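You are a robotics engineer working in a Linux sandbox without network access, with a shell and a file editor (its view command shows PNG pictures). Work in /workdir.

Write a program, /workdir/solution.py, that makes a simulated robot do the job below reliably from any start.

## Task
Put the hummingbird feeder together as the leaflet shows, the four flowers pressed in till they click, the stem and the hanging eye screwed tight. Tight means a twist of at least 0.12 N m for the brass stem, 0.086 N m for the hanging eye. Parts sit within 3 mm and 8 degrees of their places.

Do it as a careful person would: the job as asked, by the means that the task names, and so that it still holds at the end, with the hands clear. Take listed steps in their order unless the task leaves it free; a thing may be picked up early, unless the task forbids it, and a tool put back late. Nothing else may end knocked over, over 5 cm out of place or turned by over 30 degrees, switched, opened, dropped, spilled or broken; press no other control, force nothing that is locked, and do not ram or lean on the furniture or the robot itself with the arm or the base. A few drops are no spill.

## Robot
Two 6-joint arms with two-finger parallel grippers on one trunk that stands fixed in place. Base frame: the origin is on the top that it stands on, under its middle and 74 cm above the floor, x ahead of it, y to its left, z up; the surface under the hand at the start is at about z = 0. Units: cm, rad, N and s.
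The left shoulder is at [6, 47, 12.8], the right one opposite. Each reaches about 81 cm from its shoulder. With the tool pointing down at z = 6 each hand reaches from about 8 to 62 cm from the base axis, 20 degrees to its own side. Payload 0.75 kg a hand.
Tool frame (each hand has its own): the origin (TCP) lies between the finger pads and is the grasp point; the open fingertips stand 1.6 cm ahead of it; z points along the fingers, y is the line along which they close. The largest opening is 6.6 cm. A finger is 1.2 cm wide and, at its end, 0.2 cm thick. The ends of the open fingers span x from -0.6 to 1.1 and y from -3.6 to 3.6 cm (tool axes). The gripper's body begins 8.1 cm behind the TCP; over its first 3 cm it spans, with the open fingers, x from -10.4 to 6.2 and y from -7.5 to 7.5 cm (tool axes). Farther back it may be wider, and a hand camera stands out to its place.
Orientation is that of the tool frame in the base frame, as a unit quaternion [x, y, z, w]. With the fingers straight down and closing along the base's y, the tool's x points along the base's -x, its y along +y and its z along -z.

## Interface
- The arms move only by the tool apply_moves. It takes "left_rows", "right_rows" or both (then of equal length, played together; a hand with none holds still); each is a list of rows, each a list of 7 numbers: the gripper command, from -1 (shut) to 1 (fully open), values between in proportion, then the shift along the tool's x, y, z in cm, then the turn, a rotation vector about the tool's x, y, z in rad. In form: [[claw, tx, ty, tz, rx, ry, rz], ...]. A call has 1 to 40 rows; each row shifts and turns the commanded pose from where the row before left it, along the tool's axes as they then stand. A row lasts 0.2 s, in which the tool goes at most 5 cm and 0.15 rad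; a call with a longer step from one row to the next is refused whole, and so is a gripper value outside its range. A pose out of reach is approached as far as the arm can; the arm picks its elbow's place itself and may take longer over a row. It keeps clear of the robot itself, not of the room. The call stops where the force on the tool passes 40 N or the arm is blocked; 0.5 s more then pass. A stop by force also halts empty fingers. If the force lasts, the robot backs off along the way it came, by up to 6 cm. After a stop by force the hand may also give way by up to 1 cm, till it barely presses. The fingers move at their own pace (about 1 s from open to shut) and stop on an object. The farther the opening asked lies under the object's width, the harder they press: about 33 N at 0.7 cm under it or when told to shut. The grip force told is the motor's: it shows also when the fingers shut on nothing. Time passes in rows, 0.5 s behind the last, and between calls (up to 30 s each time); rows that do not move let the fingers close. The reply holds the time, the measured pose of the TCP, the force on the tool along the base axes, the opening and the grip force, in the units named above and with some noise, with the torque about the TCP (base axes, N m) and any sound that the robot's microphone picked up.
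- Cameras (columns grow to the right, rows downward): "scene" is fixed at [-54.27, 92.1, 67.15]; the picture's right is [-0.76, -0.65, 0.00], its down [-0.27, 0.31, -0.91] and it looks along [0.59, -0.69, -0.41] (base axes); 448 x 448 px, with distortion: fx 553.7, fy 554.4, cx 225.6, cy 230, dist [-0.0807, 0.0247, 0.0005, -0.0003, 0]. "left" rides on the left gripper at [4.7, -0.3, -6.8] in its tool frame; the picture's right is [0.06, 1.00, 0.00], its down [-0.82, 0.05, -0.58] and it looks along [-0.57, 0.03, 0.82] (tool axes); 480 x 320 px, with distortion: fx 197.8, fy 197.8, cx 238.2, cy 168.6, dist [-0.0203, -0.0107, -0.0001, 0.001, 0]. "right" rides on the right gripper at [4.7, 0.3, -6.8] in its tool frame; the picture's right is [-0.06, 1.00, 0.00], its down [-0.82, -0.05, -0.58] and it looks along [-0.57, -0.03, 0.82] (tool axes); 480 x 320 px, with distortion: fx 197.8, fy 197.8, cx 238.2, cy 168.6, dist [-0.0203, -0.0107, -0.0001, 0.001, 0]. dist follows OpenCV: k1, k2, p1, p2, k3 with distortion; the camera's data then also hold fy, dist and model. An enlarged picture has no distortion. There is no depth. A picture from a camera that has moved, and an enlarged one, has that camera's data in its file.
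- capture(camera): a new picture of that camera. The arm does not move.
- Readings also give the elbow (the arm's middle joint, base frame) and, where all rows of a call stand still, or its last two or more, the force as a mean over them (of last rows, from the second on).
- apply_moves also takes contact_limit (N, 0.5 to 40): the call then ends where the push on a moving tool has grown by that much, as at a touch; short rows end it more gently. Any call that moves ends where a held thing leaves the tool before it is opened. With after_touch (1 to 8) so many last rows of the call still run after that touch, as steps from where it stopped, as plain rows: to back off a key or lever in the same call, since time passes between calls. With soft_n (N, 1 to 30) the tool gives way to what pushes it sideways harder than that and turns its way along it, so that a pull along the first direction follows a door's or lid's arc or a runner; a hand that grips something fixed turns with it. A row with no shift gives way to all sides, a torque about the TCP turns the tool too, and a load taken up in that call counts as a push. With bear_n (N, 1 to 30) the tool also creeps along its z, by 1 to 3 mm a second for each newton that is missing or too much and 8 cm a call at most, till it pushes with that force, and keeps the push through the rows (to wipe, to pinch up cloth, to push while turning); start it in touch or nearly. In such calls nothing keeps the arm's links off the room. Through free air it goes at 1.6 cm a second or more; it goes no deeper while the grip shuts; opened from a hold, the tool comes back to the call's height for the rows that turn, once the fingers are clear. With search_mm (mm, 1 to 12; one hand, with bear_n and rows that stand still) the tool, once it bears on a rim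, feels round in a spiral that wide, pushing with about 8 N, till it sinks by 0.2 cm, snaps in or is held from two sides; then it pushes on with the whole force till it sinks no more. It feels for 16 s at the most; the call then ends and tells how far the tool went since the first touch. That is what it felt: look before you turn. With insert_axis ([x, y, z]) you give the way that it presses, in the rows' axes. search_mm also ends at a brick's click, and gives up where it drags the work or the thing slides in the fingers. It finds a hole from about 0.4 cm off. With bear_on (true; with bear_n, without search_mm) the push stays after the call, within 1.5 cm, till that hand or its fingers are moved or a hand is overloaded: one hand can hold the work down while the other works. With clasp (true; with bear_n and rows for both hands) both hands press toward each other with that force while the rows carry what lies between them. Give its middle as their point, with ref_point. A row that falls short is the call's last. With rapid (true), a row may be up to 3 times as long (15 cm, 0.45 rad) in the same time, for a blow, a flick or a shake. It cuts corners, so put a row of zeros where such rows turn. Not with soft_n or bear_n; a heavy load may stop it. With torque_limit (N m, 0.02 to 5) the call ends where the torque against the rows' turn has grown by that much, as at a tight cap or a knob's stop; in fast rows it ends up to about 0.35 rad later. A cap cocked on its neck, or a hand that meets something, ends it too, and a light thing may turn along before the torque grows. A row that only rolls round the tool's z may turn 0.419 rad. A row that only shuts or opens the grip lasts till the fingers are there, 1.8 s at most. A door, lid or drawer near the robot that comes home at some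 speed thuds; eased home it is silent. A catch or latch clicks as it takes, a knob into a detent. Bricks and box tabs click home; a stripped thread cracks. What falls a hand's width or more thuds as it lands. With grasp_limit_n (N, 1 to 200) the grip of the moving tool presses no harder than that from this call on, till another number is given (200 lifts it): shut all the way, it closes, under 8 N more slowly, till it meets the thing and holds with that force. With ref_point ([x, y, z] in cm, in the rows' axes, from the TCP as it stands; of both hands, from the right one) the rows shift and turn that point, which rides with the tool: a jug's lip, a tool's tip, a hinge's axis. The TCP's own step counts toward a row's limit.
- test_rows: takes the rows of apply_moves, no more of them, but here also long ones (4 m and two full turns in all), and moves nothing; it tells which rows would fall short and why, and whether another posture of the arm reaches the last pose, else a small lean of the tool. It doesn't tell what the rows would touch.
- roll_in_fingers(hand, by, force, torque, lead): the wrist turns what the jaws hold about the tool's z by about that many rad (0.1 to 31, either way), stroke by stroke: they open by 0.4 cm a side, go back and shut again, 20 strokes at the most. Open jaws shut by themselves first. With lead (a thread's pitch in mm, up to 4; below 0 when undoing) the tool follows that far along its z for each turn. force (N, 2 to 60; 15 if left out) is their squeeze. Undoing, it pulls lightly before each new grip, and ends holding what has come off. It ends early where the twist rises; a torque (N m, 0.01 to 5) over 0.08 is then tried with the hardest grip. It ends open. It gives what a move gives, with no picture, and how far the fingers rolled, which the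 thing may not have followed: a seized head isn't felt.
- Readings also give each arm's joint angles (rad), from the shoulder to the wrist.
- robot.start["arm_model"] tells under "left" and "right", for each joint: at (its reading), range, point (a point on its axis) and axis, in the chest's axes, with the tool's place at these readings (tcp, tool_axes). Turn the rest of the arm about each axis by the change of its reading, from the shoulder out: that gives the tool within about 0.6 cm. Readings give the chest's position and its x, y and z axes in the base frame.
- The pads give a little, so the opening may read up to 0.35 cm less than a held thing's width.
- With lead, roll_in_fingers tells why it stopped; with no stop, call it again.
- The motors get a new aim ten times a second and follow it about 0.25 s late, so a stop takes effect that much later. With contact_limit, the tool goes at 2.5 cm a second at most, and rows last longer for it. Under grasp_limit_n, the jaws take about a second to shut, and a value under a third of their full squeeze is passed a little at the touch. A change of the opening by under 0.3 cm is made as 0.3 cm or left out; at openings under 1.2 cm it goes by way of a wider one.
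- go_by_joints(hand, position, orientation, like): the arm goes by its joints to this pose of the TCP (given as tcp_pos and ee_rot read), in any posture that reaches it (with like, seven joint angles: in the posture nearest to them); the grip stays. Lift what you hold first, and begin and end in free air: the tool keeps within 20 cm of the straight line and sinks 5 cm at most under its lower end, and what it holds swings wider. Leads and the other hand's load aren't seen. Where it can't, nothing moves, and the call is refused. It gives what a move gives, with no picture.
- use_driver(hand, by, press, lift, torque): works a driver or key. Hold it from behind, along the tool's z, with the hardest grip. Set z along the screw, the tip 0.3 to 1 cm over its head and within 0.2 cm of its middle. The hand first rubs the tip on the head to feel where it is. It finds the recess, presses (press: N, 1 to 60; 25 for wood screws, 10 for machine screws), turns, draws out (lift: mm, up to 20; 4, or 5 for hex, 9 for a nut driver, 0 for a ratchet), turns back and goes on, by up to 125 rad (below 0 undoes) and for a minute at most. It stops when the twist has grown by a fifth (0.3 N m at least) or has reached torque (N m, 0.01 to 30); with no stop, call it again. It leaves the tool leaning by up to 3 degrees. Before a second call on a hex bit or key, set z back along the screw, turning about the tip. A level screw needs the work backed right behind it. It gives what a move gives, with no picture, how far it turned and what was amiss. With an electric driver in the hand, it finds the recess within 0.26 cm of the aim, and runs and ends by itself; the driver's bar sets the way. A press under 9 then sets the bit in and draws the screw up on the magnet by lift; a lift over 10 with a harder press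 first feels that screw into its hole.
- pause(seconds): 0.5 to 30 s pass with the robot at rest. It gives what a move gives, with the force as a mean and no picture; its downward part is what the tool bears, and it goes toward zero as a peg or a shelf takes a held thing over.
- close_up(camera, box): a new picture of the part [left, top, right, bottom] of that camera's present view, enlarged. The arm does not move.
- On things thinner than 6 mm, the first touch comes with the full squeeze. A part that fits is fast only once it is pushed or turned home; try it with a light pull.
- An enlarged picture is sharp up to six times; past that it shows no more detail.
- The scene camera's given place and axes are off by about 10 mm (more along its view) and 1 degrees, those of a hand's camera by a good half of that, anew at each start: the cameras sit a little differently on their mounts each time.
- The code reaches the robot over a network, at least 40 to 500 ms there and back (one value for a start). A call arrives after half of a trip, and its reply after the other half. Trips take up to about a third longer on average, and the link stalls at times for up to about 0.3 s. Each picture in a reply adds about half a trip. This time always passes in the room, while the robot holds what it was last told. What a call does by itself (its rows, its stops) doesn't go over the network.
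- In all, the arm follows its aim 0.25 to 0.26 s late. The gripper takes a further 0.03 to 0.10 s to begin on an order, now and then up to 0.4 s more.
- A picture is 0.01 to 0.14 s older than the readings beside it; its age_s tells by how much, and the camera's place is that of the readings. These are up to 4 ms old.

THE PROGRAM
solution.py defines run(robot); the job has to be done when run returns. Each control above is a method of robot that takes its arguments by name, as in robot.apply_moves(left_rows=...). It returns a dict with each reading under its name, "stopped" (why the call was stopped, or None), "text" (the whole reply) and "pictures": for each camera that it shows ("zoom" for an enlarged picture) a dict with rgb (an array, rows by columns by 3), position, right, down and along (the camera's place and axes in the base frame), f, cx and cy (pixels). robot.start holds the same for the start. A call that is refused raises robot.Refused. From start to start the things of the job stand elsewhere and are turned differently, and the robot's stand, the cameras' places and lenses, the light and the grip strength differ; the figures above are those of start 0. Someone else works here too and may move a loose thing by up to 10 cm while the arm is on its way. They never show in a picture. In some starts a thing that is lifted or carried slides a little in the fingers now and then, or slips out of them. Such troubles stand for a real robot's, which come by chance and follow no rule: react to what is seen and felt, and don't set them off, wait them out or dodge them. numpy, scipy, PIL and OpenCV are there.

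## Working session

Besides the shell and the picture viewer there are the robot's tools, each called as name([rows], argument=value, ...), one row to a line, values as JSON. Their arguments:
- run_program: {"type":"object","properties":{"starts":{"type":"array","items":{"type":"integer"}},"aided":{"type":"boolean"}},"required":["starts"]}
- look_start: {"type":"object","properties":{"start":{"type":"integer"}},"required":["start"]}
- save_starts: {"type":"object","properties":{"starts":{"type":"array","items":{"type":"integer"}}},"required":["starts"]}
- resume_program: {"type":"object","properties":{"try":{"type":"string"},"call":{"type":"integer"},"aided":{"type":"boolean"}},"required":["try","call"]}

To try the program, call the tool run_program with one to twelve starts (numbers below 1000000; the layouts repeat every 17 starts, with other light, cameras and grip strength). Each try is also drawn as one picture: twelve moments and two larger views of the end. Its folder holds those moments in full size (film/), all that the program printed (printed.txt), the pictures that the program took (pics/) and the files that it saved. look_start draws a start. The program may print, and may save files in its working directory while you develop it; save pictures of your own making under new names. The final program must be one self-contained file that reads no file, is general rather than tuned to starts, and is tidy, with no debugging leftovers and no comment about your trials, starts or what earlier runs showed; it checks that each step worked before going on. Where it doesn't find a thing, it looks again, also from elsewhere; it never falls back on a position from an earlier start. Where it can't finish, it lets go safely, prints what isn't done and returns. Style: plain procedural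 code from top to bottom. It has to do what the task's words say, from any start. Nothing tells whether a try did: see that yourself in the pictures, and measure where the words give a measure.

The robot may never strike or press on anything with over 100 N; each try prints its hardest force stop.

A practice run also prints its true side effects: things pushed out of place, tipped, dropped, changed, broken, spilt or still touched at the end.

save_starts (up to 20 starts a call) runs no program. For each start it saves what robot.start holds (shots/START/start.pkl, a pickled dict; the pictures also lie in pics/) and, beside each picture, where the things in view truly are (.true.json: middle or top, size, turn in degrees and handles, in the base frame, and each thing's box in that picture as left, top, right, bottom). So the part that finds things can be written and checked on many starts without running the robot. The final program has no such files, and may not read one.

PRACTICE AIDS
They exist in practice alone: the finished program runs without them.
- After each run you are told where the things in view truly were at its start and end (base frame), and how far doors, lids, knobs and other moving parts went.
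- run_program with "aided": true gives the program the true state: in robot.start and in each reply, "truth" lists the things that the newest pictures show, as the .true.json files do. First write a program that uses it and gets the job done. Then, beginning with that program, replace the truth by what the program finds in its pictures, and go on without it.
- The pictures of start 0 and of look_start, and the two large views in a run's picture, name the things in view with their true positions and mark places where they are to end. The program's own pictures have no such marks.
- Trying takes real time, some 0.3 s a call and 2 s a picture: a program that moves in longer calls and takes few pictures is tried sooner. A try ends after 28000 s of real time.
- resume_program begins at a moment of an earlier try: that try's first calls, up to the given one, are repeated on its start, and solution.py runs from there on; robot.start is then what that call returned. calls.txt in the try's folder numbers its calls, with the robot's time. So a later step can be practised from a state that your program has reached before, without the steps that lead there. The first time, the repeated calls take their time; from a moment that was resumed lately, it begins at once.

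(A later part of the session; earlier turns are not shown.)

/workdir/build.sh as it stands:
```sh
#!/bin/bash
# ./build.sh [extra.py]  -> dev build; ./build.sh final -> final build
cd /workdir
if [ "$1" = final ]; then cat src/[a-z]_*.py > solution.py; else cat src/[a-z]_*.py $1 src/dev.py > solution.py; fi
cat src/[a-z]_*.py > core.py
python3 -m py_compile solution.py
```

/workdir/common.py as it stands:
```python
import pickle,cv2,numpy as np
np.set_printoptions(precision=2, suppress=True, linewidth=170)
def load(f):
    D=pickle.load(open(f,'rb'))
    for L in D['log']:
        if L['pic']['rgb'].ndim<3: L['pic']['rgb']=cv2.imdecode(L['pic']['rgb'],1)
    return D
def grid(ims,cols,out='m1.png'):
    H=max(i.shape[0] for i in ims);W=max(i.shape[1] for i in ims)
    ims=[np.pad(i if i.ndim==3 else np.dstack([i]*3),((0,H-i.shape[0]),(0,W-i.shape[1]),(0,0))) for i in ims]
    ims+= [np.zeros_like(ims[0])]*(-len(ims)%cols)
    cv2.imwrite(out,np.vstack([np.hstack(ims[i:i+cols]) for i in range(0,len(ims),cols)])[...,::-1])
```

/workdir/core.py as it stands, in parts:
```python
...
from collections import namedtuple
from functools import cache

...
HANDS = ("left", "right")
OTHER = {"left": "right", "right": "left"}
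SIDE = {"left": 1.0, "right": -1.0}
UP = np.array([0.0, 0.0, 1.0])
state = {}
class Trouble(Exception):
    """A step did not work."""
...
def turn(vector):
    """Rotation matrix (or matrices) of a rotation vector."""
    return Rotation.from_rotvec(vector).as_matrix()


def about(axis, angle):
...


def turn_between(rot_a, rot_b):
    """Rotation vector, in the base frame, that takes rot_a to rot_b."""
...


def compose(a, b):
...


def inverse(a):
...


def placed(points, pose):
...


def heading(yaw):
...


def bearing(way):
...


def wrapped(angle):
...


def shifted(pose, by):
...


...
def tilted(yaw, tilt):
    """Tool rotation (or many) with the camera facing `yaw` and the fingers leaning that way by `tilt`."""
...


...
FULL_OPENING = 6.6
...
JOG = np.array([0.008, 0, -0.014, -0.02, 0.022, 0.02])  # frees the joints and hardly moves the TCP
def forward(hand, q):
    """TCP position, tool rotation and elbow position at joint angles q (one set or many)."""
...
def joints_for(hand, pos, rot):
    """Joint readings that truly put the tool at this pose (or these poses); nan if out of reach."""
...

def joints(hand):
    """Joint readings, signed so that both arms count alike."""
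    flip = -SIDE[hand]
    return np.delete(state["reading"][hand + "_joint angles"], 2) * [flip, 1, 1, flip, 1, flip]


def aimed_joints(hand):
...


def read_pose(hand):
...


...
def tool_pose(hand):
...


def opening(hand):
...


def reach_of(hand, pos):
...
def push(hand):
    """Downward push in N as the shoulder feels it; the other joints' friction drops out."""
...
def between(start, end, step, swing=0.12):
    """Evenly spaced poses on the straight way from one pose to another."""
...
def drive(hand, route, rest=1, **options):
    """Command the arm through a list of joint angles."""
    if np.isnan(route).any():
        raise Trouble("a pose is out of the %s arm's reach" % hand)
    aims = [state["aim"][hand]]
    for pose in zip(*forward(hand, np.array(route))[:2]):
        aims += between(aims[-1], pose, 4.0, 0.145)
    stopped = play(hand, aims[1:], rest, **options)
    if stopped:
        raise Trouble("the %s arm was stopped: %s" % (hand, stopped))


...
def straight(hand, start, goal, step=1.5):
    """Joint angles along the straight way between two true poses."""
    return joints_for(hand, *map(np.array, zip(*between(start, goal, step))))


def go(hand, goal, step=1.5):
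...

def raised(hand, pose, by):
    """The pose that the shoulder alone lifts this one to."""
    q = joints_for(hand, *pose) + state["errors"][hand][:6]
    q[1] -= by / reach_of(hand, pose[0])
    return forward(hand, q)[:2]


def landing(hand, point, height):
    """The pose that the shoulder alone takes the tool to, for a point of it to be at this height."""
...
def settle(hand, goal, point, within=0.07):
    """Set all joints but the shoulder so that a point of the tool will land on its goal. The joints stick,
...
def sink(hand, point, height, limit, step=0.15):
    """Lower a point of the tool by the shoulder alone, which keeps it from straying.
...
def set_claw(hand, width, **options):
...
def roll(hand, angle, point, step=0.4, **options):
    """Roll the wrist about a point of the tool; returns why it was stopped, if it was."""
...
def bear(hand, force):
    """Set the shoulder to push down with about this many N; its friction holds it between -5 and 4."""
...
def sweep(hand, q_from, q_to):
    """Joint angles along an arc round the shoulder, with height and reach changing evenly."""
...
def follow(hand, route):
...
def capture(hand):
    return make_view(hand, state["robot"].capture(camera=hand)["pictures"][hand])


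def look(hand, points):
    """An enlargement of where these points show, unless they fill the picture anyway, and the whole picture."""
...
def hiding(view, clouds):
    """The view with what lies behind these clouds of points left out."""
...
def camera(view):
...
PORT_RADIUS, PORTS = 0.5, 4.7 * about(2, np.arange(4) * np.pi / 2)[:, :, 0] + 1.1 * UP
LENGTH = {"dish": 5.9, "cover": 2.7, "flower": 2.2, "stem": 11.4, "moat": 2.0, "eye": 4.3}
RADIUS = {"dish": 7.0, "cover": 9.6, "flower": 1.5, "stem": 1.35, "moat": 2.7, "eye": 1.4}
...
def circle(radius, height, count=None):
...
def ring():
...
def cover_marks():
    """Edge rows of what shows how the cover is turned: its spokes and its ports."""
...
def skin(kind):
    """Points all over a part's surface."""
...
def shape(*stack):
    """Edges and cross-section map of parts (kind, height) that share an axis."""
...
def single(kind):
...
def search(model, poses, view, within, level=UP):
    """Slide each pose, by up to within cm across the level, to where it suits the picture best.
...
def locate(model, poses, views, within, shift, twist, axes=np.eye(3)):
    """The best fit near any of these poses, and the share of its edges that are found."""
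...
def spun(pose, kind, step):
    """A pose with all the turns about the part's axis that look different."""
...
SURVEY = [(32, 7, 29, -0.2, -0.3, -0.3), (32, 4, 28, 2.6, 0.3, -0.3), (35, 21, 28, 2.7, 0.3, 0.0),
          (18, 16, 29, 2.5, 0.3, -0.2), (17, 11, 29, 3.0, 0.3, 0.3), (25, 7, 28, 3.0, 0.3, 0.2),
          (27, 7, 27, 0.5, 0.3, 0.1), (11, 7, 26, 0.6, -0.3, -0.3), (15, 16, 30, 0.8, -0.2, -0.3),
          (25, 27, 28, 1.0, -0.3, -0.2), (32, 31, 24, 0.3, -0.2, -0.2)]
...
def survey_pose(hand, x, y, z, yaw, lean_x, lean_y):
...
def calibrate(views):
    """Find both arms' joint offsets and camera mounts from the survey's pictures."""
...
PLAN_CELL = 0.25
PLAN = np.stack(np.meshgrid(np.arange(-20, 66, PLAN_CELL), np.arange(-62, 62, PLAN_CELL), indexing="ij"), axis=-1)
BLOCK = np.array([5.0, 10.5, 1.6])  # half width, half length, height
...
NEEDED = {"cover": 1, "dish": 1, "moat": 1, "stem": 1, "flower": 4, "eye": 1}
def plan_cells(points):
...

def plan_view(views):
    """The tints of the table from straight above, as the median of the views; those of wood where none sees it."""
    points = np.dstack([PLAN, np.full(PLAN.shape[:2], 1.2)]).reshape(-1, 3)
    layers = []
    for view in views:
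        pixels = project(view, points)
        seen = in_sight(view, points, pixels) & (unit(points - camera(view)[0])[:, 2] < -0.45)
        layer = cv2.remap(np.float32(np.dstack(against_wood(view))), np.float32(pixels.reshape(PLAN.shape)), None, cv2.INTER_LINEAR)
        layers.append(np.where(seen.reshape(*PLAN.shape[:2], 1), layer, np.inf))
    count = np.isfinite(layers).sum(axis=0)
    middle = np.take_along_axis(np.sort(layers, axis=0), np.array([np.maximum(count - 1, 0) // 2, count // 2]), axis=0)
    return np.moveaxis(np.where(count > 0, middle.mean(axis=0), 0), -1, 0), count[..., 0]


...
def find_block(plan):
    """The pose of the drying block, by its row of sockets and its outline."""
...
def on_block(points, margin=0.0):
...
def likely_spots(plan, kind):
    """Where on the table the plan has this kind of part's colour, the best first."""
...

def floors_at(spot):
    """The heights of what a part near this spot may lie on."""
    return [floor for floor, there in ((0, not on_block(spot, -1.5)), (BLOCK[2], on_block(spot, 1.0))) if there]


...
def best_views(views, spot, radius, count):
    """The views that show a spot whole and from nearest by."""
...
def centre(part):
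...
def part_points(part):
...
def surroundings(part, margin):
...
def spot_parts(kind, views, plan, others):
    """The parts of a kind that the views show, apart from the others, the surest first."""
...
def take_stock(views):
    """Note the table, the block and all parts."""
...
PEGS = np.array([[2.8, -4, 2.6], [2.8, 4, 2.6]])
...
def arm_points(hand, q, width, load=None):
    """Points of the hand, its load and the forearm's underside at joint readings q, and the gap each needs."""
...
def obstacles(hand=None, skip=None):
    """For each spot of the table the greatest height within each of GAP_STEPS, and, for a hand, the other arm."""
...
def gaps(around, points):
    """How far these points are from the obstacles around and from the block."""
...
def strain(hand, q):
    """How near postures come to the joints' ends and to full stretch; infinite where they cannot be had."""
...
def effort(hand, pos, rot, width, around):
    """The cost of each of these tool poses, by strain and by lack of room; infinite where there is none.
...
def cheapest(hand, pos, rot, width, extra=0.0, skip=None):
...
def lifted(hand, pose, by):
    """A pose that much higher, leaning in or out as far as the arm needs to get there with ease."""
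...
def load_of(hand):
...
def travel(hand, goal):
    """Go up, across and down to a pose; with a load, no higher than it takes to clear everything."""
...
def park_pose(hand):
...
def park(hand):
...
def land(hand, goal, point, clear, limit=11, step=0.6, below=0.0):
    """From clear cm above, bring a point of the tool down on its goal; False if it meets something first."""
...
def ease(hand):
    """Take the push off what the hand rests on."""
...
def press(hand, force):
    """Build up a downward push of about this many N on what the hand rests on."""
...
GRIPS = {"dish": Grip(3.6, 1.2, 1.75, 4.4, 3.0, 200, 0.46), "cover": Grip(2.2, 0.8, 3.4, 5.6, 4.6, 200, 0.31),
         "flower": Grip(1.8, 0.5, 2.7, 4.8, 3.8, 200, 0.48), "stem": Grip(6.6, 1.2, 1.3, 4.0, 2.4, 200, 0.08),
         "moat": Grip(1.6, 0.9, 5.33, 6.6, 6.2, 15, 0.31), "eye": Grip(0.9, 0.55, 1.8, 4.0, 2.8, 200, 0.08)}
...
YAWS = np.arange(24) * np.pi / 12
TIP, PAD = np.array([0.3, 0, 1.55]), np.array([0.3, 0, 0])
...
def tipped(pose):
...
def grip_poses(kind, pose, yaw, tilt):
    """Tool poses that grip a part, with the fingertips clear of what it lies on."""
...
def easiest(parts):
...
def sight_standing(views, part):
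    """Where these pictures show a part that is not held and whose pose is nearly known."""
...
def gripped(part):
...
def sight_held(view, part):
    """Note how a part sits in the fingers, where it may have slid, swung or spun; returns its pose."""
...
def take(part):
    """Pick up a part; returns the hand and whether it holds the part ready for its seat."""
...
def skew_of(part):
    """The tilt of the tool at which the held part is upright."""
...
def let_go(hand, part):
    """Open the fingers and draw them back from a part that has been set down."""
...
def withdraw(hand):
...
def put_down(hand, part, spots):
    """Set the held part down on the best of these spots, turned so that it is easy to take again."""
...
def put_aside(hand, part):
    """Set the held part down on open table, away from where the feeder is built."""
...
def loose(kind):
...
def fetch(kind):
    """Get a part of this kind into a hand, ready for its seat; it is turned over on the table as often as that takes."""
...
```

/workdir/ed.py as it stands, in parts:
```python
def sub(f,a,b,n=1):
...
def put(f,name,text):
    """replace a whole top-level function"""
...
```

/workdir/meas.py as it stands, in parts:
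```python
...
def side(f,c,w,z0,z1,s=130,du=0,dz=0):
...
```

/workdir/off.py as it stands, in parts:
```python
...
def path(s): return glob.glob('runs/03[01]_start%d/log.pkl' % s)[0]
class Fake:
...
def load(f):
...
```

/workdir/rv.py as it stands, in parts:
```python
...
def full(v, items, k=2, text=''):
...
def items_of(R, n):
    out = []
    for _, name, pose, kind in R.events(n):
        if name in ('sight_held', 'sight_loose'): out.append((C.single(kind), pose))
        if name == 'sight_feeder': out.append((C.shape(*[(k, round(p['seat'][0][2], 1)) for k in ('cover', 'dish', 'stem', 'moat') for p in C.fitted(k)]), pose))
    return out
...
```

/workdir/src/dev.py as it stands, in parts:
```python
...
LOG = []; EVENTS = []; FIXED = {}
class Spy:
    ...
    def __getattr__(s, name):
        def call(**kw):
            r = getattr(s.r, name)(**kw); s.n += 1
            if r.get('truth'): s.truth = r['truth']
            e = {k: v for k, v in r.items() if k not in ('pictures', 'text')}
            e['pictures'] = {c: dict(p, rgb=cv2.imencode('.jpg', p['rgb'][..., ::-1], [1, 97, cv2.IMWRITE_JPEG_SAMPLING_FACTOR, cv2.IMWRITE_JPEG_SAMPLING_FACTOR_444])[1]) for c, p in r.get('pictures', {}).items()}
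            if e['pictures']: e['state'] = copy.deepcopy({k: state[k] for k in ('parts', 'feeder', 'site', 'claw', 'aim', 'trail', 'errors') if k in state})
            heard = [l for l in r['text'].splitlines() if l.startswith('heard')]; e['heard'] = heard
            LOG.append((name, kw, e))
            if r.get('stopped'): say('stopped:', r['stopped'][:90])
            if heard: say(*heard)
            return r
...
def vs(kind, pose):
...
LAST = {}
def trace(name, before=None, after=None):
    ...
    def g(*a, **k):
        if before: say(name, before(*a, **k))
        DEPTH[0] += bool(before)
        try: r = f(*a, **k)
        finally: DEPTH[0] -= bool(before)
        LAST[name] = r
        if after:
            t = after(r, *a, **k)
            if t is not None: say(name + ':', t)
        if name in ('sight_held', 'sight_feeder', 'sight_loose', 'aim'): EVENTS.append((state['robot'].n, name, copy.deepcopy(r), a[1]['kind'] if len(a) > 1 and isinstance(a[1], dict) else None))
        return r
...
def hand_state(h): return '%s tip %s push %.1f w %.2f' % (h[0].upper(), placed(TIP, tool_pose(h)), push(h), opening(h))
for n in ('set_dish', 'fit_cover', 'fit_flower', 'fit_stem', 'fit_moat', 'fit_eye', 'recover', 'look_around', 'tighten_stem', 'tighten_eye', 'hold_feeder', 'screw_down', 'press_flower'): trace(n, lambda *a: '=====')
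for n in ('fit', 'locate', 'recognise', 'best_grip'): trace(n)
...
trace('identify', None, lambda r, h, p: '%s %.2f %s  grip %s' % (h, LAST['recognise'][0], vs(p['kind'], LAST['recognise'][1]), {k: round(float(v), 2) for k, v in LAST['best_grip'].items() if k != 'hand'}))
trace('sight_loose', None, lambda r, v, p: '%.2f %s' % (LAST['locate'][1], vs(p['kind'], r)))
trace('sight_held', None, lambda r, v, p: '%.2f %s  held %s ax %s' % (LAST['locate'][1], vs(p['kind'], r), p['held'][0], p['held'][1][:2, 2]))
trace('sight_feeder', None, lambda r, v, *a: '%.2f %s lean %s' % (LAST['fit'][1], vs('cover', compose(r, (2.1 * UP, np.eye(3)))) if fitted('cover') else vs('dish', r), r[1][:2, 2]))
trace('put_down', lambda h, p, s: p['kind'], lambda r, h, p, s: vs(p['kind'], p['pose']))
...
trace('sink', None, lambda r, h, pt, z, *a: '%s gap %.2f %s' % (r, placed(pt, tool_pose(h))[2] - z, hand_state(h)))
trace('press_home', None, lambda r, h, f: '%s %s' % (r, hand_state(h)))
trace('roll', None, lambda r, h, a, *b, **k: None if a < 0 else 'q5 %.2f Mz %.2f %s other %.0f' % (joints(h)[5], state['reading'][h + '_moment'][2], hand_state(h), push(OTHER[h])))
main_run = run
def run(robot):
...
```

```bash
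cd /workdir && cp -r src src_old_033 && cat > src/j_assembly.py <<'E'


# ---------------------------------------------------------------- putting the feeder together

SEAT = {"dish": 0.0, "cover": 2.1, "flower": 2.35, "stem": 4.8, "moat": 13.3, "eye": 15.3}  # height of each part's foot
# Heights of a part's foot: where it meets its seat if it is out of line, where it has gone in, and where it is taken to.
ENTRY = {"cover": (3.8, 2.8, 2.45), "flower": (3.2, 2.72, 2.5), "stem": (5.9, 5.62, 5.2), "moat": (16.2, 15.4, 15.05),
         "eye": (16.2, 16.15, 15.7)}
MISSES = [(0, 0), (0, 0), (0.15, 0), (-0.15, 0), (0, 0.15), (0, -0.15)]
PITCH = 0.1
Screw = namedtuple("Screw", "stroke twist turns")  # the wrist's stroke, the twist that ends it, turns from entry to seat
SCREWS = {"stem": Screw(4.6, 0.065, 6), "eye": Screw(np.pi, 0.1, 7)}
TIGHT, TIGHTEST = 0.16, 0.22  # N m as read, with the wrist's friction


def fitted(kind=None):
    return [part for part in state["parts"] if "seat" in part and kind in (None, part["kind"])]


def note_feeder(pose):
    state["feeder"] = pose[0] * [1, 1, 0], about(2, bearing(pose[1][:, 0]))
    state["site"] = state["feeder"][0]
    for part in fitted():
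        part["pose"] = compose(state["feeder"], part["seat"])


def note_fitted(part, spot):
    """From now on the part goes with the feeder, its foot on this spot of it."""
    part["seat"] = spot, about(2, bearing(part["pose"][1][:, 0]) - bearing(state["feeder"][1][:, 0]))
    note_feeder(state["feeder"])


def feeder_shape():
    return shape(*[(kind, round(part["seat"][0][2], 1)) for kind in ("cover", "dish", "stem", "moat") for part in fitted(kind)])


def cover_turn(pose, view):
    """The feeder's pose, turned about its axis till the cover's spokes and ports suit the picture."""
    marks = dict(feeder_shape(), edges=cover_marks() + SEAT["cover"] * np.eye(9)[2])
    found = search(marks, [(pose[0], pose[1] @ about(2, angle)) for angle in np.arange(-26, 27) * 0.03], view, 0)
    return max(found, key=lambda each: each[0] - 0.1 * np.sum(turn_between(pose[1], each[1][1]) ** 2))[1]


def sight_feeder(views, within=1.5):
    """Where these pictures show the feeder, as far as it is built."""
    held = [part_points(part) for part in state["parts"] if "held" in part]
    whole, give, heights = hiding(views[-1], held), ([1, 1, 0.3], [0.015, 0.015, 0.1]), np.outer(range(-2, 3), UP)
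    pose = locate(feeder_shape(), [shifted(state["feeder"], 0.3 * by) for by in heights], [whole], within, *give)[0]
    if fitted("cover"):
        pose = cover_turn(pose, whole)
    flowers = [placed(skin("flower"), compose(pose, part["seat"])) for part in fitted("flower")]
    views = [hiding(view, held + flowers) for view in views[::-1]]
    pose, share = locate(feeder_shape(), [shifted(pose, 0.15 * by) for by in heights], views, 0.6, *give)
    if share < 0.3:
        raise Trouble("the feeder is not where it was")
    note_feeder(pose)
    return pose


def watch(hand):
    """Set a hand so that its camera sees the feeder from the side."""
    yaws, heights = (each.ravel() for each in np.meshgrid(YAWS, [9, 13, 17]))
    pos = state["site"] - 20 * heading(yaws) + np.outer(heights, UP)
    set_claw(hand, FULL_OPENING)
    travel(hand, cheapest(hand, pos, tilted(yaws, 0.35), FULL_OPENING, 0.1 * heights - np.cos(yaws + SIDE[hand] * np.pi / 2)))


def sight_across(view, part):
    """Where the other hand's camera sees a held part."""
    pose, axes = compose(tool_pose(part["hand"]), part["held"]), camera(view)[1]
    poses = [shifted(pose, depth * axes[:, 2]) for depth in np.arange(-3, 4) * 0.35]
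    pose, share = locate(single(part["kind"]), poses, [view], 1.5, 0.7, 0.05, axes)
    if share < 0.3:
        raise Trouble("the other hand's camera does not see the %s" % part["kind"])
    return pose


def aim(hand, part, entry, viewer):
    """The tool pose that sets the held part on a spot of the feeder, in line with it; both are taken from one picture."""
    if viewer == hand:
        views = look(hand, np.vstack([surroundings(part, 0.3), placed(circle(1, 0) + entry, state["feeder"])]))
        seen = sight_held(views[0], part)
    else:
        sight_held(capture(hand), part)
        views = look(viewer, np.vstack([surroundings(part, 0.3), part_points(fitted("dish")[0])]))
        seen = sight_across(views[0], part)
    feeder, tool, foot = sight_feeder(views), tool_pose(hand), part["held"][0]
    rot = turn(np.cross(tool[1] @ part["held"][1][:, 2], feeder[1][:, 2] if viewer == hand else UP)) @ tool[1]
    return placed(foot, tool) + placed(entry, feeder) - seen[0] - rot @ foot, rot


def hold_feeder(hand):
    """Press on the cover with shut fingers, between two flowers and leaning away from the stem."""
    gap, turned = (each.ravel() for each in np.meshgrid(np.pi / 4 + np.arange(4) * np.pi / 2, np.arange(-4, 5) * 0.15))
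    spots = placed(5.6 * heading(gap) + (SEAT["cover"] + 1.05) * UP, state["feeder"])
    yaws, point = gap + bearing(state["feeder"][1][:, 0]) + turned, TIP - [0.55, 0, 0]
    rot, own_side = tilted(yaws, -0.66), np.cos(yaws - bearing(state["shoulder"][hand] - state["site"]))
    pos, rot = cheapest(hand, spots - rot @ point + 0.6 * UP, rot, 0, 2 * turned ** 2 - 3 * own_side)
    set_claw(hand, 0)
    travel(hand, (pos + 3 * UP, rot))
    if land(hand, (pos - 0.6 * UP, rot), point, 1.5, 15, 0.25, 1.5):
        raise Trouble("the %s hand does not meet the cover" % hand)


def enter(hand, part, spot, yaws, viewer):
    """Bring the held part down till it has gone into its seat, above a spot of the feeder."""
    kind, (top, inside, bottom) = part["kind"], ENTRY[part["kind"]]
    entry, rot = spot + top * UP, tilted(yaws, skew_of(part))
    pos = placed(entry, state["feeder"]) - rot @ part["held"][0]
    aside = (RADIUS[kind] + 0.3 + 3.3 * max(-skew_of(part), 0)) * (viewer == hand) * heading(yaws)
    aside += (2.0 if viewer == hand else 3.6) * UP
    cost = effort(hand, pos, rot, GRIPS[kind].wide, obstacles(hand, fitted("stem")[0] if kind in ("moat", "eye") else None))
    cost += np.minimum(strain(hand, joints_for(hand, pos + aside, rot)), 20)
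    if not np.isfinite(cost.min()):
        raise Trouble("the %s hand finds no room to fit the %s" % (hand, kind))
    pos, rot, aside = (each[cost.argmin()] for each in (pos, rot, aside))
    travel(hand, lifted(hand, (pos + aside, rot), 1))
    if kind in SCREWS:
        sight_feeder([capture(hand)])
        hold_feeder(OTHER[hand])
    for miss in MISSES:
        go(hand, (pos + aside, rot))
        pos, rot = aim(hand, part, entry, viewer)
        goal, foot = (pos + about(2, bearing(rot[:, 0]))[:, :2] @ miss, rot), part["held"][0]
        land(hand, goal, foot, 2.6 if kind == "cover" else 1.2, 10, 0.25, top - bottom)
        if placed(foot, goal)[2] - placed(foot, tool_pose(hand))[2] > top - inside and (kind not in SCREWS or in_line(part)):
            return
        go(hand, raised(hand, goal, aside[2]))
    raise Trouble("the %s does not go into its seat" % kind)


def in_line(part):
    """Whether the held stem or eye stands on the feeder's axis."""
    views = look(part["hand"], surroundings(part, 1.5))
    seen = sight_held(views[0], part)
    return np.linalg.norm(placed(seen[0], inverse(sight_feeder(views)))[:2]) < 0.3


def choose_site():
    """The spot for the feeder that both arms reach best, with as few small parts in the way as may be."""
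    dish = loose("dish")[0]
    spots = np.vstack([np.pad(PLAN[::2, ::2].reshape(-1, 2), ((0, 0), (0, 1))), dish["pose"][0] * [1, 1, 0]])
    cost = sum(0.12 * np.maximum(reach_of(hand, spots) - 48, 0) ** 2 for hand in HANDS)
    cost[-1] -= 2
    for mask, room in ((state["fixtures"] > 0, 12.8), (on_block(PLAN), 7.8), (~state["table"], 10)):
        cost += 50 * np.maximum(room - distance_transform_edt(~mask, sampling=PLAN_CELL)[plan_cells(spots)], 0)
    for peg in placed(PEGS, state["block"]):
        cost += 50 * np.maximum(12 - np.linalg.norm((spots - peg)[:, :2], axis=1), 0)
    for part in state["parts"]:
        distance = np.linalg.norm((spots - centre(part))[:, :2], axis=1)
        if part["kind"] == "cover":
            cost += 50 * np.maximum(RADIUS["cover"] + RADIUS["dish"] + 1 - distance, 0)
        elif part is not dish:
            cost += distance < in_the_way(part)
    return spots[cost.argmin()]


def in_the_way(part):
    """How near to the feeder's middle a loose part is under the cover or too close to it for the fingers."""
    return RADIUS["cover"] + RADIUS[part["kind"]] + 1


def set_dish():
    if not loose("dish"):
        raise Trouble("no dish is to be seen")
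    dish = loose("dish")[0]
    state["site"] = site = choose_site()
    small = loose("flower") + loose("moat") + loose("eye") + [stem for stem in loose("stem") if tipped(stem["pose"]) > 0.5]
    blocking = [part for part in small if np.linalg.norm((centre(part) - site)[:2]) < in_the_way(part)]
    while blocking:
        part = easiest(blocking)
        put_aside(take(part)[0], part)
        blocking = [other for other in blocking if other is not part]
    if np.linalg.norm((centre(dish) - site)[:2]) > 0.5:
        put_down(take(dish)[0], dish, site[None])
    state["feeder"] = dish["pose"]
    note_fitted(dish, np.zeros(3))
    dish["fast"] = True


def fit_cover():
    hand, cover = fetch("cover")
    watch(OTHER[hand])
    spoke = tilted(YAWS, skew_of(cover)) @ cover["held"][1] @ heading(np.pi / 4)
    enter(hand, cover, np.zeros(3), YAWS[np.cos(4 * (bearing(spoke) - 1.1)) > 0.4], OTHER[hand])
    foot = cover["held"][0]
    sink(hand, foot, placed(foot, tool_pose(hand))[2] - 1.2, 10, 0.2)
    let_go(hand, cover)
    state["feeder"] = state["feeder"][0], cover["pose"][1]
    note_fitted(cover, SEAT["cover"] * UP)
    sight_feeder([capture(hand)])
    cover["fast"] = True


def clicked():
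    return any("snap" in line or "click" in line for line in state["heard"])


def set_flower():
    """Stand a flower in the free port that is farthest from the hand's shoulder."""
    hand, flower = fetch("flower")
    taken = [part["seat"][0] for part in fitted("flower")]
    free = [port * [1, 1, 0] for port in PORTS if all(np.linalg.norm((port - spot)[:2]) > 1 for spot in taken)]
    port = min(free, key=lambda port: reach_of(hand, placed(port, state["feeder"])))
    state["heard"].clear()
    enter(hand, flower, port, YAWS, hand)
    let_go(hand, flower)
    note_fitted(flower, port + SEAT["flower"] * UP)
    flower["fast"] = clicked()


def press_flower(flower):
    """Press a flower that stands in its port till it clicks, with the tips of the shut fingers."""
    hand = min(HANDS, key=lambda hand: np.linalg.norm(tool_pose(hand)[0] - flower["pose"][0]))
    yaws, tilts = (each.ravel() for each in np.meshgrid(YAWS, [-0.15, 0, 0.15, 0.3]))
    rot, boss = tilted(yaws, tilts), 2.1 * UP
    extra = 60 * tilts ** 2 + 0.5 * np.linalg.norm(turn_between(tool_pose(hand)[1], rot), axis=1)
    pos, rot = cheapest(hand, placed(boss, flower["pose"]) - rot @ TIP, rot, 0, extra, flower)
    set_claw(hand, GRIPS["flower"].wide)
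    travel(hand, (pos + 2.5 * UP, rot))
    views = look(hand, surroundings(flower, 0.5))
    sight_feeder(views)
    goal = placed(boss, sight_standing(views, flower)) - rot @ TIP, rot
    set_claw(hand, 0)
    state["heard"].clear()
    if land(hand, goal, TIP, 1.2, 10, 0.25, 1.0):
        raise Trouble("the fingers missed the flower")
    for _ in range(12):
        if not clicked() and push(hand) < 31:
            bear(hand, push(hand) + 5)
    flower["presses"] = flower.get("presses", 0) + 1
    flower["fast"] = clicked() or flower["presses"] > 1
    ease(hand)
    withdraw(hand)


def fit_flower():
    waiting = [flower for flower in fitted("flower") if not flower.get("fast")]
    if waiting:
        press_flower(waiting[0])
    else:
        set_flower()


def wound_back(hand, kind):
    """The yaw from which a whole stroke can be made."""
    return bearing(state["site"] - state["shoulder"][hand]) + SCREWS[kind].stroke / 2


def screwing_grip(hand, part, pose):
    """The tool pose that grips a part on its thread, wound back; the eye is taken by the flats beside its ring."""
    yaw = wound_back(hand, part["kind"])
    if part["kind"] == "eye":
        yaw += min(wrapped(bearing(pose[1][:, 0]) + np.pi / 8 * np.array([-1, 1, 7, 9]) - yaw), key=abs)
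    return grip_poses(part["kind"], pose, yaw, 0.0)


def regrip(hand, part):
    """Look how a part stands on its thread and take hold of it afresh."""
    go(hand, raised(hand, screwing_grip(hand, part, part["pose"]), 0.8))
    seen = sight_standing(look(hand, surroundings(part, 0.5)), part)
    goal = screwing_grip(hand, part, seen)
    state["feeder"] = shifted(state["feeder"], seen[0] - part["pose"][0])
    part["pose"] = seen
    note_fitted(part, part["seat"][0])
    settle(hand, goal, TIP, 0.1)
    sink(hand, TIP, placed(TIP, goal)[2], 11, 0.25)
    set_claw(hand, 0, grasp_limit_n=200)
    if abs(opening(hand) - GRIPS[part["kind"]].width) > 0.6:
        raise Trouble("the fingers missed the %s" % part["kind"])


def screw_down(hand, part):
    """Turn the part that the hand grips on its thread, stroke by stroke, till it stops twice at its seat."""
    kind, screw, stops = part["kind"], SCREWS[part["kind"]], 0
    for _ in range(30):
        press(OTHER[hand], 15)
        press(hand, 7)
        before = joints(hand)[5]
        stopped = roll(hand, screw.stroke, PAD, 0.14, torque_limit=screw.twist)
        angle = joints(hand)[5] - before
        part["turns"] = part.get("turns", 0) + angle / (2 * np.pi)
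        left = screw.turns - part["turns"]
        part["seat"] = UP * (SEAT[kind] + PITCH * max(left, 0)), part["seat"][1] @ about(2, -angle)
        note_feeder(state["feeder"])
        ease(hand)
        set_claw(hand, GRIPS[kind].wide)
        stops = stops + 1 if stopped else 0
        if (stops > 1 and angle < 1.2 and left < 2) or left < -3:
            return
        roll(hand, -angle, PAD)
        regrip(hand, part)
    raise Trouble("the %s does not come to its seat" % kind)


def tighten_stem(hand):
    """The shaft is too thin for the full twist, so take the eight-sided foot from the side and swing round it."""
    point, foot = TIP + [0.55, 0, 0], (SEAT["stem"] + 0.5) * UP
    yaws = bearing(state["site"] - state["shoulder"][hand]) + np.arange(0.5, -0.65, -0.05)
    rots = tilted(yaws, 0.68)
    set_claw(hand, 4.6)
    go(hand, lifted(hand, tool_pose(hand), 7))
    spots = placed(foot, sight_feeder([capture(hand)])) - rots @ point
    travel(hand, (spots[0] - 10 * rots[0][:, 2], rots[0]))
    press(OTHER[hand], 22)
    go(hand, (spots[0] - 3 * rots[0][:, 2], rots[0]))
    spots = placed(foot, sight_feeder([capture(hand)])) - rots @ point
    go(hand, (spots[0], rots[0]))
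    settle(hand, (spots[0], rots[0]), point, 0.1)
    set_claw(hand, 0, grasp_limit_n=200)
    if abs(opening(hand) - 2.6) > 0.4:
        raise Trouble("the fingers missed the stem's foot")
    route, on_flats = joints_for(hand, spots, rots) + aimed_joints(hand) - joints(hand), 0
    for step in range(1, len(route) - 1, 2):
        drive(hand, route[step:step + 2], rest=2)
        on_flats += bool(on_flats or opening(hand) < 2.59)
        if on_flats > 4:
            break
    set_claw(hand, 4.6)
    pos, rot = tool_pose(hand)
    go(hand, (pos - 10 * rot[:, 2], rot))


def tighten_eye(hand, eye):
    """Twist the eye in small steps till the wrist feels it tight; that twist goes through the stem's thread as well."""
    press(OTHER[hand], 22)
    regrip(hand, eye)
    twists = [0, 0, 0]
    while len(twists) < 19 and np.mean(twists[-3:]) < TIGHTEST:
        roll(hand, 0.09, PAD, 0.05, rest=2)
        twists.append(state["reading"][hand + "_moment"][2])
    set_claw(hand, GRIPS["eye"].wide)
    withdraw(hand)
    if np.convolve(twists, np.ones(3) / 3).max() < TIGHT:
        raise Trouble("the eye does not get tight")


def fit_screw(kind):
    """Set the stem or the eye on its thread and screw it tight, with the other hand holding the feeder down."""
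    if fitted(kind):
        part = fitted(kind)[0]
        hand = part["hand"]
        set_claw(hand, GRIPS[kind].wide)
        travel(hand, lifted(hand, screwing_grip(hand, part, part["pose"]), LENGTH[kind] - GRIPS[kind].along + 2))
        sight_feeder([capture(hand)])
        hold_feeder(OTHER[hand])
        regrip(hand, part)
    else:
        hand, part = fetch(kind)
        enter(hand, part, np.zeros(3), np.array([wound_back(hand, kind)]), hand)
        part["pose"] = compose(tool_pose(hand), part.pop("held"))
        note_fitted(part, UP * (SEAT[kind] + PITCH * SCREWS[kind].turns))
    screw_down(hand, part)
    if kind == "stem":
        tighten_stem(hand)
    else:
        tighten_eye(hand, part)
    part["fast"] = True
    ease(OTHER[hand])
    withdraw(OTHER[hand])
    park(OTHER[hand])


def fit_moat():
    hand, moat = fetch("moat")
    enter(hand, moat, np.zeros(3), YAWS, hand)
    go(hand, shifted(tool_pose(hand), -1.0 * UP))
    sink(hand, moat["held"][0], SEAT["moat"] - 1, 9, 0.25)
    let_go(hand, moat)
    views = look(hand, surroundings(moat, 1.0))
    seen = placed(sight_standing(views, moat)[0], inverse(sight_feeder(views)))
    if np.linalg.norm(seen - SEAT["moat"] * UP) > 0.7:
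        raise Trouble("the moat does not sit on the stem's shoulder")
    note_fitted(moat, SEAT["moat"] * UP)
    moat["fast"] = True
E
cat > src/z_run.py <<'E'


# ---------------------------------------------------------------- the job

STEPS = {"dish": set_dish, "cover": fit_cover, "flower": fit_flower, "stem": partial(fit_screw, "stem"), "moat": fit_moat,
         "eye": partial(fit_screw, "eye")}
MOST_SETBACKS = 12


def begin(robot):
    start = robot.start
    state.clear()
    state.update(robot=robot, reading=start, wood={}, tips={}, heard=[], parts=[], setbacks=0,
                 errors={hand: np.zeros(12) for hand in HANDS}, claw=dict.fromkeys(HANDS, FULL_OPENING),
                 trail={hand: -JOG / 4 for hand in HANDS})
    state["shoulder"] = {hand: np.add(start["arm_model"][hand]["point"][1], start["chest position"]) for hand in HANDS}
    state["aim"] = {hand: read_pose(hand) for hand in HANDS}


def fly(hand, goal):
    follow(hand, sweep(hand, joints(hand), joints_for(hand, *goal)))


def survey():
    """Pictures of the whole table from both hands; after each setback they are taken from other places."""
    views, shift = [], 2 * heading(2.4 * state["setbacks"]) * (state["setbacks"] > 0)
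    for hand in HANDS:
        fly(hand, park_pose(hand))
    for hand in HANDS:
        for pose in SURVEY:
            fly(hand, shifted(survey_pose(hand, *pose), shift))
            views.append(capture(hand))
        fly(hand, park_pose(hand))
    return views


def free_hands():
    """Set down what the hands hold and take them out of the way."""
    for hand in HANDS:
        part = load_of(hand)
        if part and not gripped(part) and opening(hand) < 0.5:
            state["parts"] = [other for other in state["parts"] if other is not part]
        elif not part:
            ease(hand)
            if opening(hand) > 0.5 > state["claw"][hand]:
                set_claw(hand, opening(hand) + 1.5)
        if tool_pose(hand)[0][2] < 22:
            withdraw(hand)
    for hand in HANDS:
        if load_of(hand):
            park(OTHER[hand])
            put_aside(hand, load_of(hand))
    for hand in sorted(HANDS, key=lambda hand: -tool_pose(hand)[0][2]):
        park(hand)
        set_claw(hand, FULL_OPENING)


def still_seated(part, views):
    views = best_views(views, centre(part), RADIUS[part["kind"]] + 1, 4)
    return locate(single(part["kind"]), spun(part["pose"], part["kind"], 0.2), views, 1.0, 0.4, [0.03, 0.03, 0.2])[1] > 0.35


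def look_around():
    """Find the block, the feeder and the parts anew."""
    views = survey()
    plan = plan_view(views)[0]
    state["block"] = find_block(plan)
    covers = likely_spots(plan, "cover")
    if covers and fitted("cover"):
        state["parts"] = fitted()
        note_feeder((covers[0], state["feeder"][1]))
        sight_feeder(best_views(views, covers[0], RADIUS["cover"], 1), 4)
        state["parts"] = [part for part in fitted() if part.get("fast") or still_seated(part, views)]
    else:
        state["parts"] = []
    for kind, needed in NEEDED.items():
        missing = needed - len(fitted(kind))
        if missing:
            state["parts"] += spot_parts(kind, views, plan_view(views, floor_map())[0], state["parts"])[:missing]


def undone():
    return [kind for kind in STEPS if sum(bool(part.get("fast")) for part in fitted(kind)) < NEEDED[kind]]


def run(robot):
    begin(robot)
    views = survey()
    calibrate(views)
    take_stock(views)
    in_order = True
    while undone() and state["setbacks"] < MOST_SETBACKS:
        try:
            if not in_order:
                free_hands()
                look_around()
            in_order = True
            STEPS[undone()[0]]()
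        except (Trouble, robot.Refused) as trouble:
            print("Setback:", trouble)
            state["setbacks"] += 1
            in_order = False
    try:
        free_hands()
    except (Trouble, robot.Refused) as trouble:
        print("The hands are not clear:", trouble)
    print("Not done: " + ", ".join(undone()) if undone() else "The feeder is put together.")
E
python3 - <<'E'
from ed import *
sub('a_','from functools import cache','from functools import cache, partial')
put('b_','play','''
def listen(reply):
    state["heard"] += [line for line in reply["text"].splitlines() if line.startswith("heard")]
    return reply


def play(hand, aims, rest=1, **options):
    """Command the tool through a list of poses; returns why it was stopped, if it was."""
    poses, claw = [state["aim"][hand], *aims], 2 * state["claw"][hand] / FULL_OPENING - 1
    poses += poses[-1:] * rest
    rows = [[claw, *(a[1].T @ (b[0] - a[0])), *(a[1].T @ turn_between(a[1], b[1]))] for a, b in zip(poses, poses[1:])]
    for first in range(0, len(rows), 40):
        batch = np.array(rows[first:first + 40], float).tolist()
        state["reading"] = listen(state["robot"].apply_moves(**{hand + "_rows": batch}, **options))
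        state["aim"][hand] = poses[first + len(batch)]
        if state["reading"]["stopped"]:
            state["aim"] = {each: read_pose(each) for each in HANDS}
            return state["reading"]["stopped"]
    return None
''')
sub('c_','state["robot"].capture(camera=hand)["pictures"]','listen(state["robot"].capture(camera=hand))["pictures"]')
sub('g_','''def plan_view(views):''','''def plan_view(views, floors=0.0):''')
sub('g_','np.dstack([PLAN, np.full(PLAN.shape[:2], 1.2)])','np.dstack([PLAN, np.full(PLAN.shape[:2], 1.2) + floors])')
put('g_','floors_at','''
def floor_map(spots=PLAN, margin=0.0):
    """The height of what a part on each spot lies on: the table, the block or the cover's plate."""
    floors = BLOCK[2] * on_block(spots, margin)
    for part in state["parts"]:
        if part["kind"] == "cover" and "held" not in part:
            distance = np.linalg.norm(spots[..., :2] - part["pose"][0][:2], axis=-1)
            floors = np.where((distance > 1.5) & (distance < 8 + margin), part["pose"][0][2] + PORTS[0, 2], floors)
    return floors


def floors_at(spot):
    """The heights of what a part near this spot may lie on."""
    return sorted({float(floor_map(spot, margin)) for margin in (-1.5, 1.0)})
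''')
sub('b_','''def raised(hand, pose, by):
    """The pose that the shoulder alone lifts this one to."""
    q = joints_for(hand, *pose) + state["errors"][hand][:6]
''','''def raised(hand, pose, by):
    """The pose that the shoulder alone lifts this one to."""
    q = reachable(hand, joints_for(hand, *pose)) + state["errors"][hand][:6]
''')
sub('b_','''    if np.isnan(route).any():
        raise Trouble("a pose is out of the %s arm's reach" % hand)
    aims = [state["aim"][hand]]
    for pose in zip(*forward(hand, np.array(route))[:2]):''','''    aims = [state["aim"][hand]]
    for pose in zip(*forward(hand, reachable(hand, np.array(route)))[:2]):''')
sub('b_','''def joints(hand):''','''def reachable(hand, q):
    if np.isnan(q).any():
        raise Trouble("a pose is out of the %s arm's reach" % hand)
    return q


def joints(hand):''')
sub('b_','''    return joints_for(hand, *map(np.array, zip(*between(start, goal, step))))''','''    return reachable(hand, joints_for(hand, *map(np.array, zip(*between(start, goal, step)))))''')
# dev traces
sub('dev','''if name in ('sight_held', 'sight_feeder', 'sight_loose', 'aim')''','''if name in ('sight_held', 'sight_feeder', 'sight_standing', 'sight_across', 'aim')''')
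sub('dev',"""for n in ('set_dish', 'fit_cover', 'fit_flower', 'fit_stem', 'fit_moat', 'fit_eye', 'recover',""","""for n in ('set_dish', 'fit_cover', 'set_flower', 'fit_screw', 'fit_moat', 'free_hands',""")
sub('dev',"trace('sight_loose', None,","trace('sight_across', None, lambda r, v, p: '%.2f %s' % (LAST['locate'][1], vs(p['kind'], r)))\ntrace('in_line', None, lambda r, p: r)\ntrace('sight_standing', None,")
sub('dev',"(LAST['fit'][1], vs('cover'","(LAST['locate'][1], vs('cover'")
sub('dev',"trace('press_home', None, lambda r, h, f: '%s %s' % (r, hand_state(h)))","trace('bear', None, lambda r, h, f: '%.0f %s' % (f, hand_state(h)) if push(h) > 19 and opening(h) < 0.5 else None)")
sub('dev',"main_run = run","STEPS.update(dish=set_dish, cover=fit_cover, stem=partial(fit_screw, 'stem'), moat=fit_moat, eye=partial(fit_screw, 'eye'))\nmain_run = run")
sub('dev',"('parts', 'feeder', 'site', 'claw', 'aim', 'trail', 'errors')","('parts', 'feeder', 'site', 'claw', 'aim', 'trail', 'errors', 'block', 'setbacks')")
E
sed -i "s/('sight_held', 'sight_loose')/('sight_held', 'sight_loose', 'sight_standing', 'sight_across')/" rv.py
./build.sh; python3 -c "
import pickle;S=pickle.load(open('/workdir/stock.pkl','rb'));print(S[0].keys())"; grep -l stock.pkl *.py; cat $(grep -l "dump.*stock.pkl" *.py)
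```

```text
dict_keys(['errors', 'wood', 'tips', 'table', 'fixtures', 'block', 'parts', 'shoulder'])
lay.py
p1.py
p2.py
q6.py
v5.py
from off import *
from common import grid
import time
cal=pickle.load(open('cal.pkl','rb')); ims=[]; out={}
for s in map(int,sys.argv[1:]) if len(sys.argv)>1 else range(17):
    D,V,T=load(path(s)); C.state.update(cal[s]); t0=time.time()
    C.take_stock(V); w=[]
    for p in C.state['parts']:
        t=min([t for t in T if p['kind'] in t['name']],key=lambda t:np.linalg.norm(t['centre']-C.centre(p)))
        w.append('%s%d:%.0f(%.2f)e%.1f'%(p['kind'][0],t['tilt'],np.degrees(np.arccos(p['pose'][1][2,2])),p['score'],np.linalg.norm(C.centre(p)-t['centre'])))
    print(s,'%.0fs'%(time.time()-t0),len(w),' '.join(w))
    plan=C.plan_view(V)[0]
    im=np.dstack([np.clip(128+plan[2]*100,0,255)]*3); im[~C.state['table']]*=[1,.5,.5]; im[...,2]+=C.state['fixtures']*4; im[C.on_block(C.PLAN)]*=[.8,1,.8]
    ims.append(cv2.resize(im[::-1,::-1].clip(0,255).astype(np.uint8),None,fx=.7,fy=.7,interpolation=cv2.INTER_AREA))
    out[s]={k:C.state[k] for k in ('errors','wood','tips','table','fixtures','block','parts','shoulder')}
grid(ims,5)
if len(out)==17: pickle.dump(out,open('stock.pkl','wb'))
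```

```bash
cd /workdir && (python3 v5.py > o1.txt 2>&1; tail -3 o1.txt) ; cat > dry.py <<'E'
"""dry run with perfect arms and perception: dry.py [layouts]"""
from off import *
import time, copy, traceback
S=pickle.load(open('stock.pkl','rb')); st=C.state; W={}; N=[0,0]; V='-v' in sys.argv
def chain(): return [f.name for f in traceback.extract_stack()[:-2] if f.filename.endswith('core.py')]
def setq(h,q):
    flip=-C.SIDE[h]; st['reading'][h+'_joint angles']=np.insert(q*[flip,1,1,flip,1,flip],2,0); st['reading'][h+'_tcp_pos']=C.forward(h,q)[0]
def play(h,aims,rest=1,**o):
    N[0]+=1; N[1]+=len(aims)+rest; ch=chain()
    if not aims: return
    q=C.joints_for(h,np.array([a[0] for a in aims]),np.array([a[1] for a in aims]))
    if 'roll' in ch: q[:]=C.joints(h); q[:,5]+=np.cumsum([(a[1].T@C.turn_between(a[1],b[1]))[2] for a,b in zip([st['aim'][h]]+aims,aims)])
    key='>'.join(c for c in ch[1:] if c not in('drive','follow','fetch','fit_flower'))
    over=np.maximum(C.JOINT_LOW-q,q-C.JOINT_HIGH)
    if not over.max()<0.02: W['LIM%d '%np.nanargmax(over.max(0))+key]=over.max()
    if 'fly' not in ch or 'parts' in st:
        tip=C.placed(C.TIP,aims[-1]); tip0=C.placed(C.TIP,C.tool_pose(h)); load=C.load_of(h)
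        near=[p for p in st['parts'] if 'held' not in p and p['kind']!='cover' and min(np.linalg.norm(C.part_points(p)-t,axis=1).min() for t in(tip,tip0))<1.6]
        trav='travel' in ch
        allp=st['parts']; st['parts']=[p for p in allp if not any(p is x for x in near) and not(p['kind'] in('stem','moat') and 'seat' in p and('tighten_stem' in ch and not trav))]
        pts,need=C.arm_points(h,q,C.opening(h),load if trav else None); g=np.minimum(C.gaps(C.obstacles(h),pts),pts[...,2]); st['parts']=allp
        m=(g-np.where(need>0.5,0.4,0.1)).min()
        if m<0 and not(ch[-3:-1]==['hold_feeder','land'] or 'sink' in key and g.min()>-.2):
            i=np.unravel_index((g-np.where(need>0.5,0.4,0.1)).argmin(),g.shape); W['GAP '+key]='%.1f at %s pt%d/%d'%(g[i],pts[i].round(0),i[1],len(need))
        if abs(C.forward(h,q)[2][:,1]).max()>52.5: W['ELB '+key]=abs(C.forward(h,q)[2][:,1]).max()
    setq(h,q[-1]); st['aim'][h]=C.read_pose(h)
def sink(h,point,height,limit,step=0):
    ch=chain(); who=[c for c in ch if c not in('land',)][-1]
    stop={'put_down':1.2,'hold_feeder':1.5,'press_flower':1.0,'fit_cover':0.85,'fit_moat':1.0}.get(who,0)
    p=C.landing(h,point,height+stop); setq(h,C.joints_for(h,*p)); st['aim'][h]=C.read_pose(h); N[0]+=5
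    return not stop
def settle(h,goal,point,within=0):
    q=C.joints_for(h,*goal); d=C.placed(point,C.tool_pose(h))[2]-C.placed(point,goal)[2]; q[1]-=d/C.reach_of(h,goal[0]); C.drive(h,[q]); N[0]+=3
def set_claw(h,w,**o):
    st['claw'][h]=w; ch=chain(); N[0]+=1
    if w==0 and 'grasp_limit_n' in o:
        tip=C.placed(C.TIP,C.tool_pose(h)); p=min(st['parts'],key=lambda p:np.linalg.norm(C.placed(C.GRIPS[p['kind']].along*C.UP,p['pose'])-tip)); w=2.55 if 'tighten_stem' in ch else C.GRIPS[p['kind']].width
    st['reading'][h+'_grip_width']=w
roll0=C.roll
def roll(h,a,point,step=0.4,**o):
    if 'torque_limit' in o:
        p=[p for p in C.fitted() if p['kind'] in C.SCREWS and not p.get('fast')][0]; left=(C.SCREWS[p['kind']].turns-0.2-p.get('turns',0))*2*np.pi
        if left<a: roll0(h,max(left,0.3),point,step); return 'torque'
    return roll0(h,a,point,step,**o)
def pic(*a): N[0]+=2; return [None]
def held(v,p): return C.compose(C.tool_pose(p['hand']),p['held'])
def let_go0(h,p,f=C.let_go):
    f(h,p)
C.__dict__.update(play=play,sink=sink,settle=settle,set_claw=set_claw,roll=roll,capture=pic,look=pic,identify=pic,with_lag=lambda h,r,l:r,push=lambda h:0,press=lambda *a:0,
  bear=lambda *a:st['heard'].append('snap'),sight_standing=lambda v,p:p['pose'],sight_held=held,sight_across=held,sight_feeder=lambda v,w=0:st['feeder'],look_around=C.survey,calibrate=lambda v:0)
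take0=C.take; LOG=[]
def take(p):
    t=np.degrees(C.tipped(p['pose'])); r=take0(p); LOG.append('%s%s%s%s'%(r[0][0].upper(),p['kind'][0],'%.0f'%t if t>10 else '','' if r[1] else '!')); return r
C.take=take
for s in [int(a) for a in sys.argv[1:] if a.isdigit()] or range(17):
    D=pickle.load(open(path(s),'rb')); start={k:copy.deepcopy(v) for k,v in D['start'].items()}; t0=time.time(); W.clear(); LOG.clear(); N[:]=0,0
    for h in C.HANDS: start[h+'_moment']=[0,0,0.25]
    def stock(v):
        st.update(copy.deepcopy({k:v for k,v in S[s].items() if k not in('errors','shoulder')}))
        if 'mod' in globals(): mod()
    C.take_stock=stock; C.state.clear(); f=Fake(start); f.Refused=KeyboardInterrupt
    sv=C.survey; C.survey=lambda:[(setq(h,C.joints_for(h,*C.park_pose(h))),st['aim'].update({h:C.read_pose(h)})) for h in C.HANDS]
    C.MOST_SETBACKS=3
    print('--',s,end=' '); C.run(f); C.survey=sv
    print('   site',st['site'][:2],'calls',N,'%.0fs'%(time.time()-t0),' '.join(LOG))
    for k,v in W.items(): print('     ',k,v)
    sys.stdout.flush()
E
python3 dry.py 12
```

```text
14 16s 9 c0:0(1.42)e0.2 d0:1(0.99)e0.2 m0:1(1.42)e0.2 s0:0(1.36)e0.3 f0:1(1.39)e0.3 f0:0(1.35)e0.2 f0:0(1.27)e0.3 f84:81(1.11)e0.1 e87:1(0.98)e1.5
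15 11s 9 c0:0(1.65)e0.2 d0:1(1.02)e0.2 m0:1(1.50)e0.3 s0:1(1.46)e0.3 f0:0(1.43)e0.3 f0:0(1.35)e0.2 f0:0(1.26)e0.3 f0:42(1.19)e0.5 e105:99(1.29)e0.3
16 14s 9 c0:0(1.68)e0.3 d0:0(1.01)e0.2 m0:179(1.24)e0.2 s0:0(1.44)e0.2 f0:0(1.36)e0.3 f0:0(1.32)e0.3 f0:0(1.32)e0.4 f0:1(1.18)e0.2 e104:78(1.11)e0.7
-- 12 Setback: the right arm finds no way
Setback: the right arm finds no way
Setback: the right arm finds no way
Not done: eye
   site [18. -0.] calls [942, 3308] 33s Lf Lf Ld Lc Lf Rf Lf Lf Rs Rm Re96! Re Re Re
      LIM4 fit_screw>tighten_stem 0.0695114683156029
      LIM4 fit_screw>tighten_stem>go 0.045236036904382826
      GAP survey>fly 0.0 at [ 3.  5. 38.] pt513/588
```

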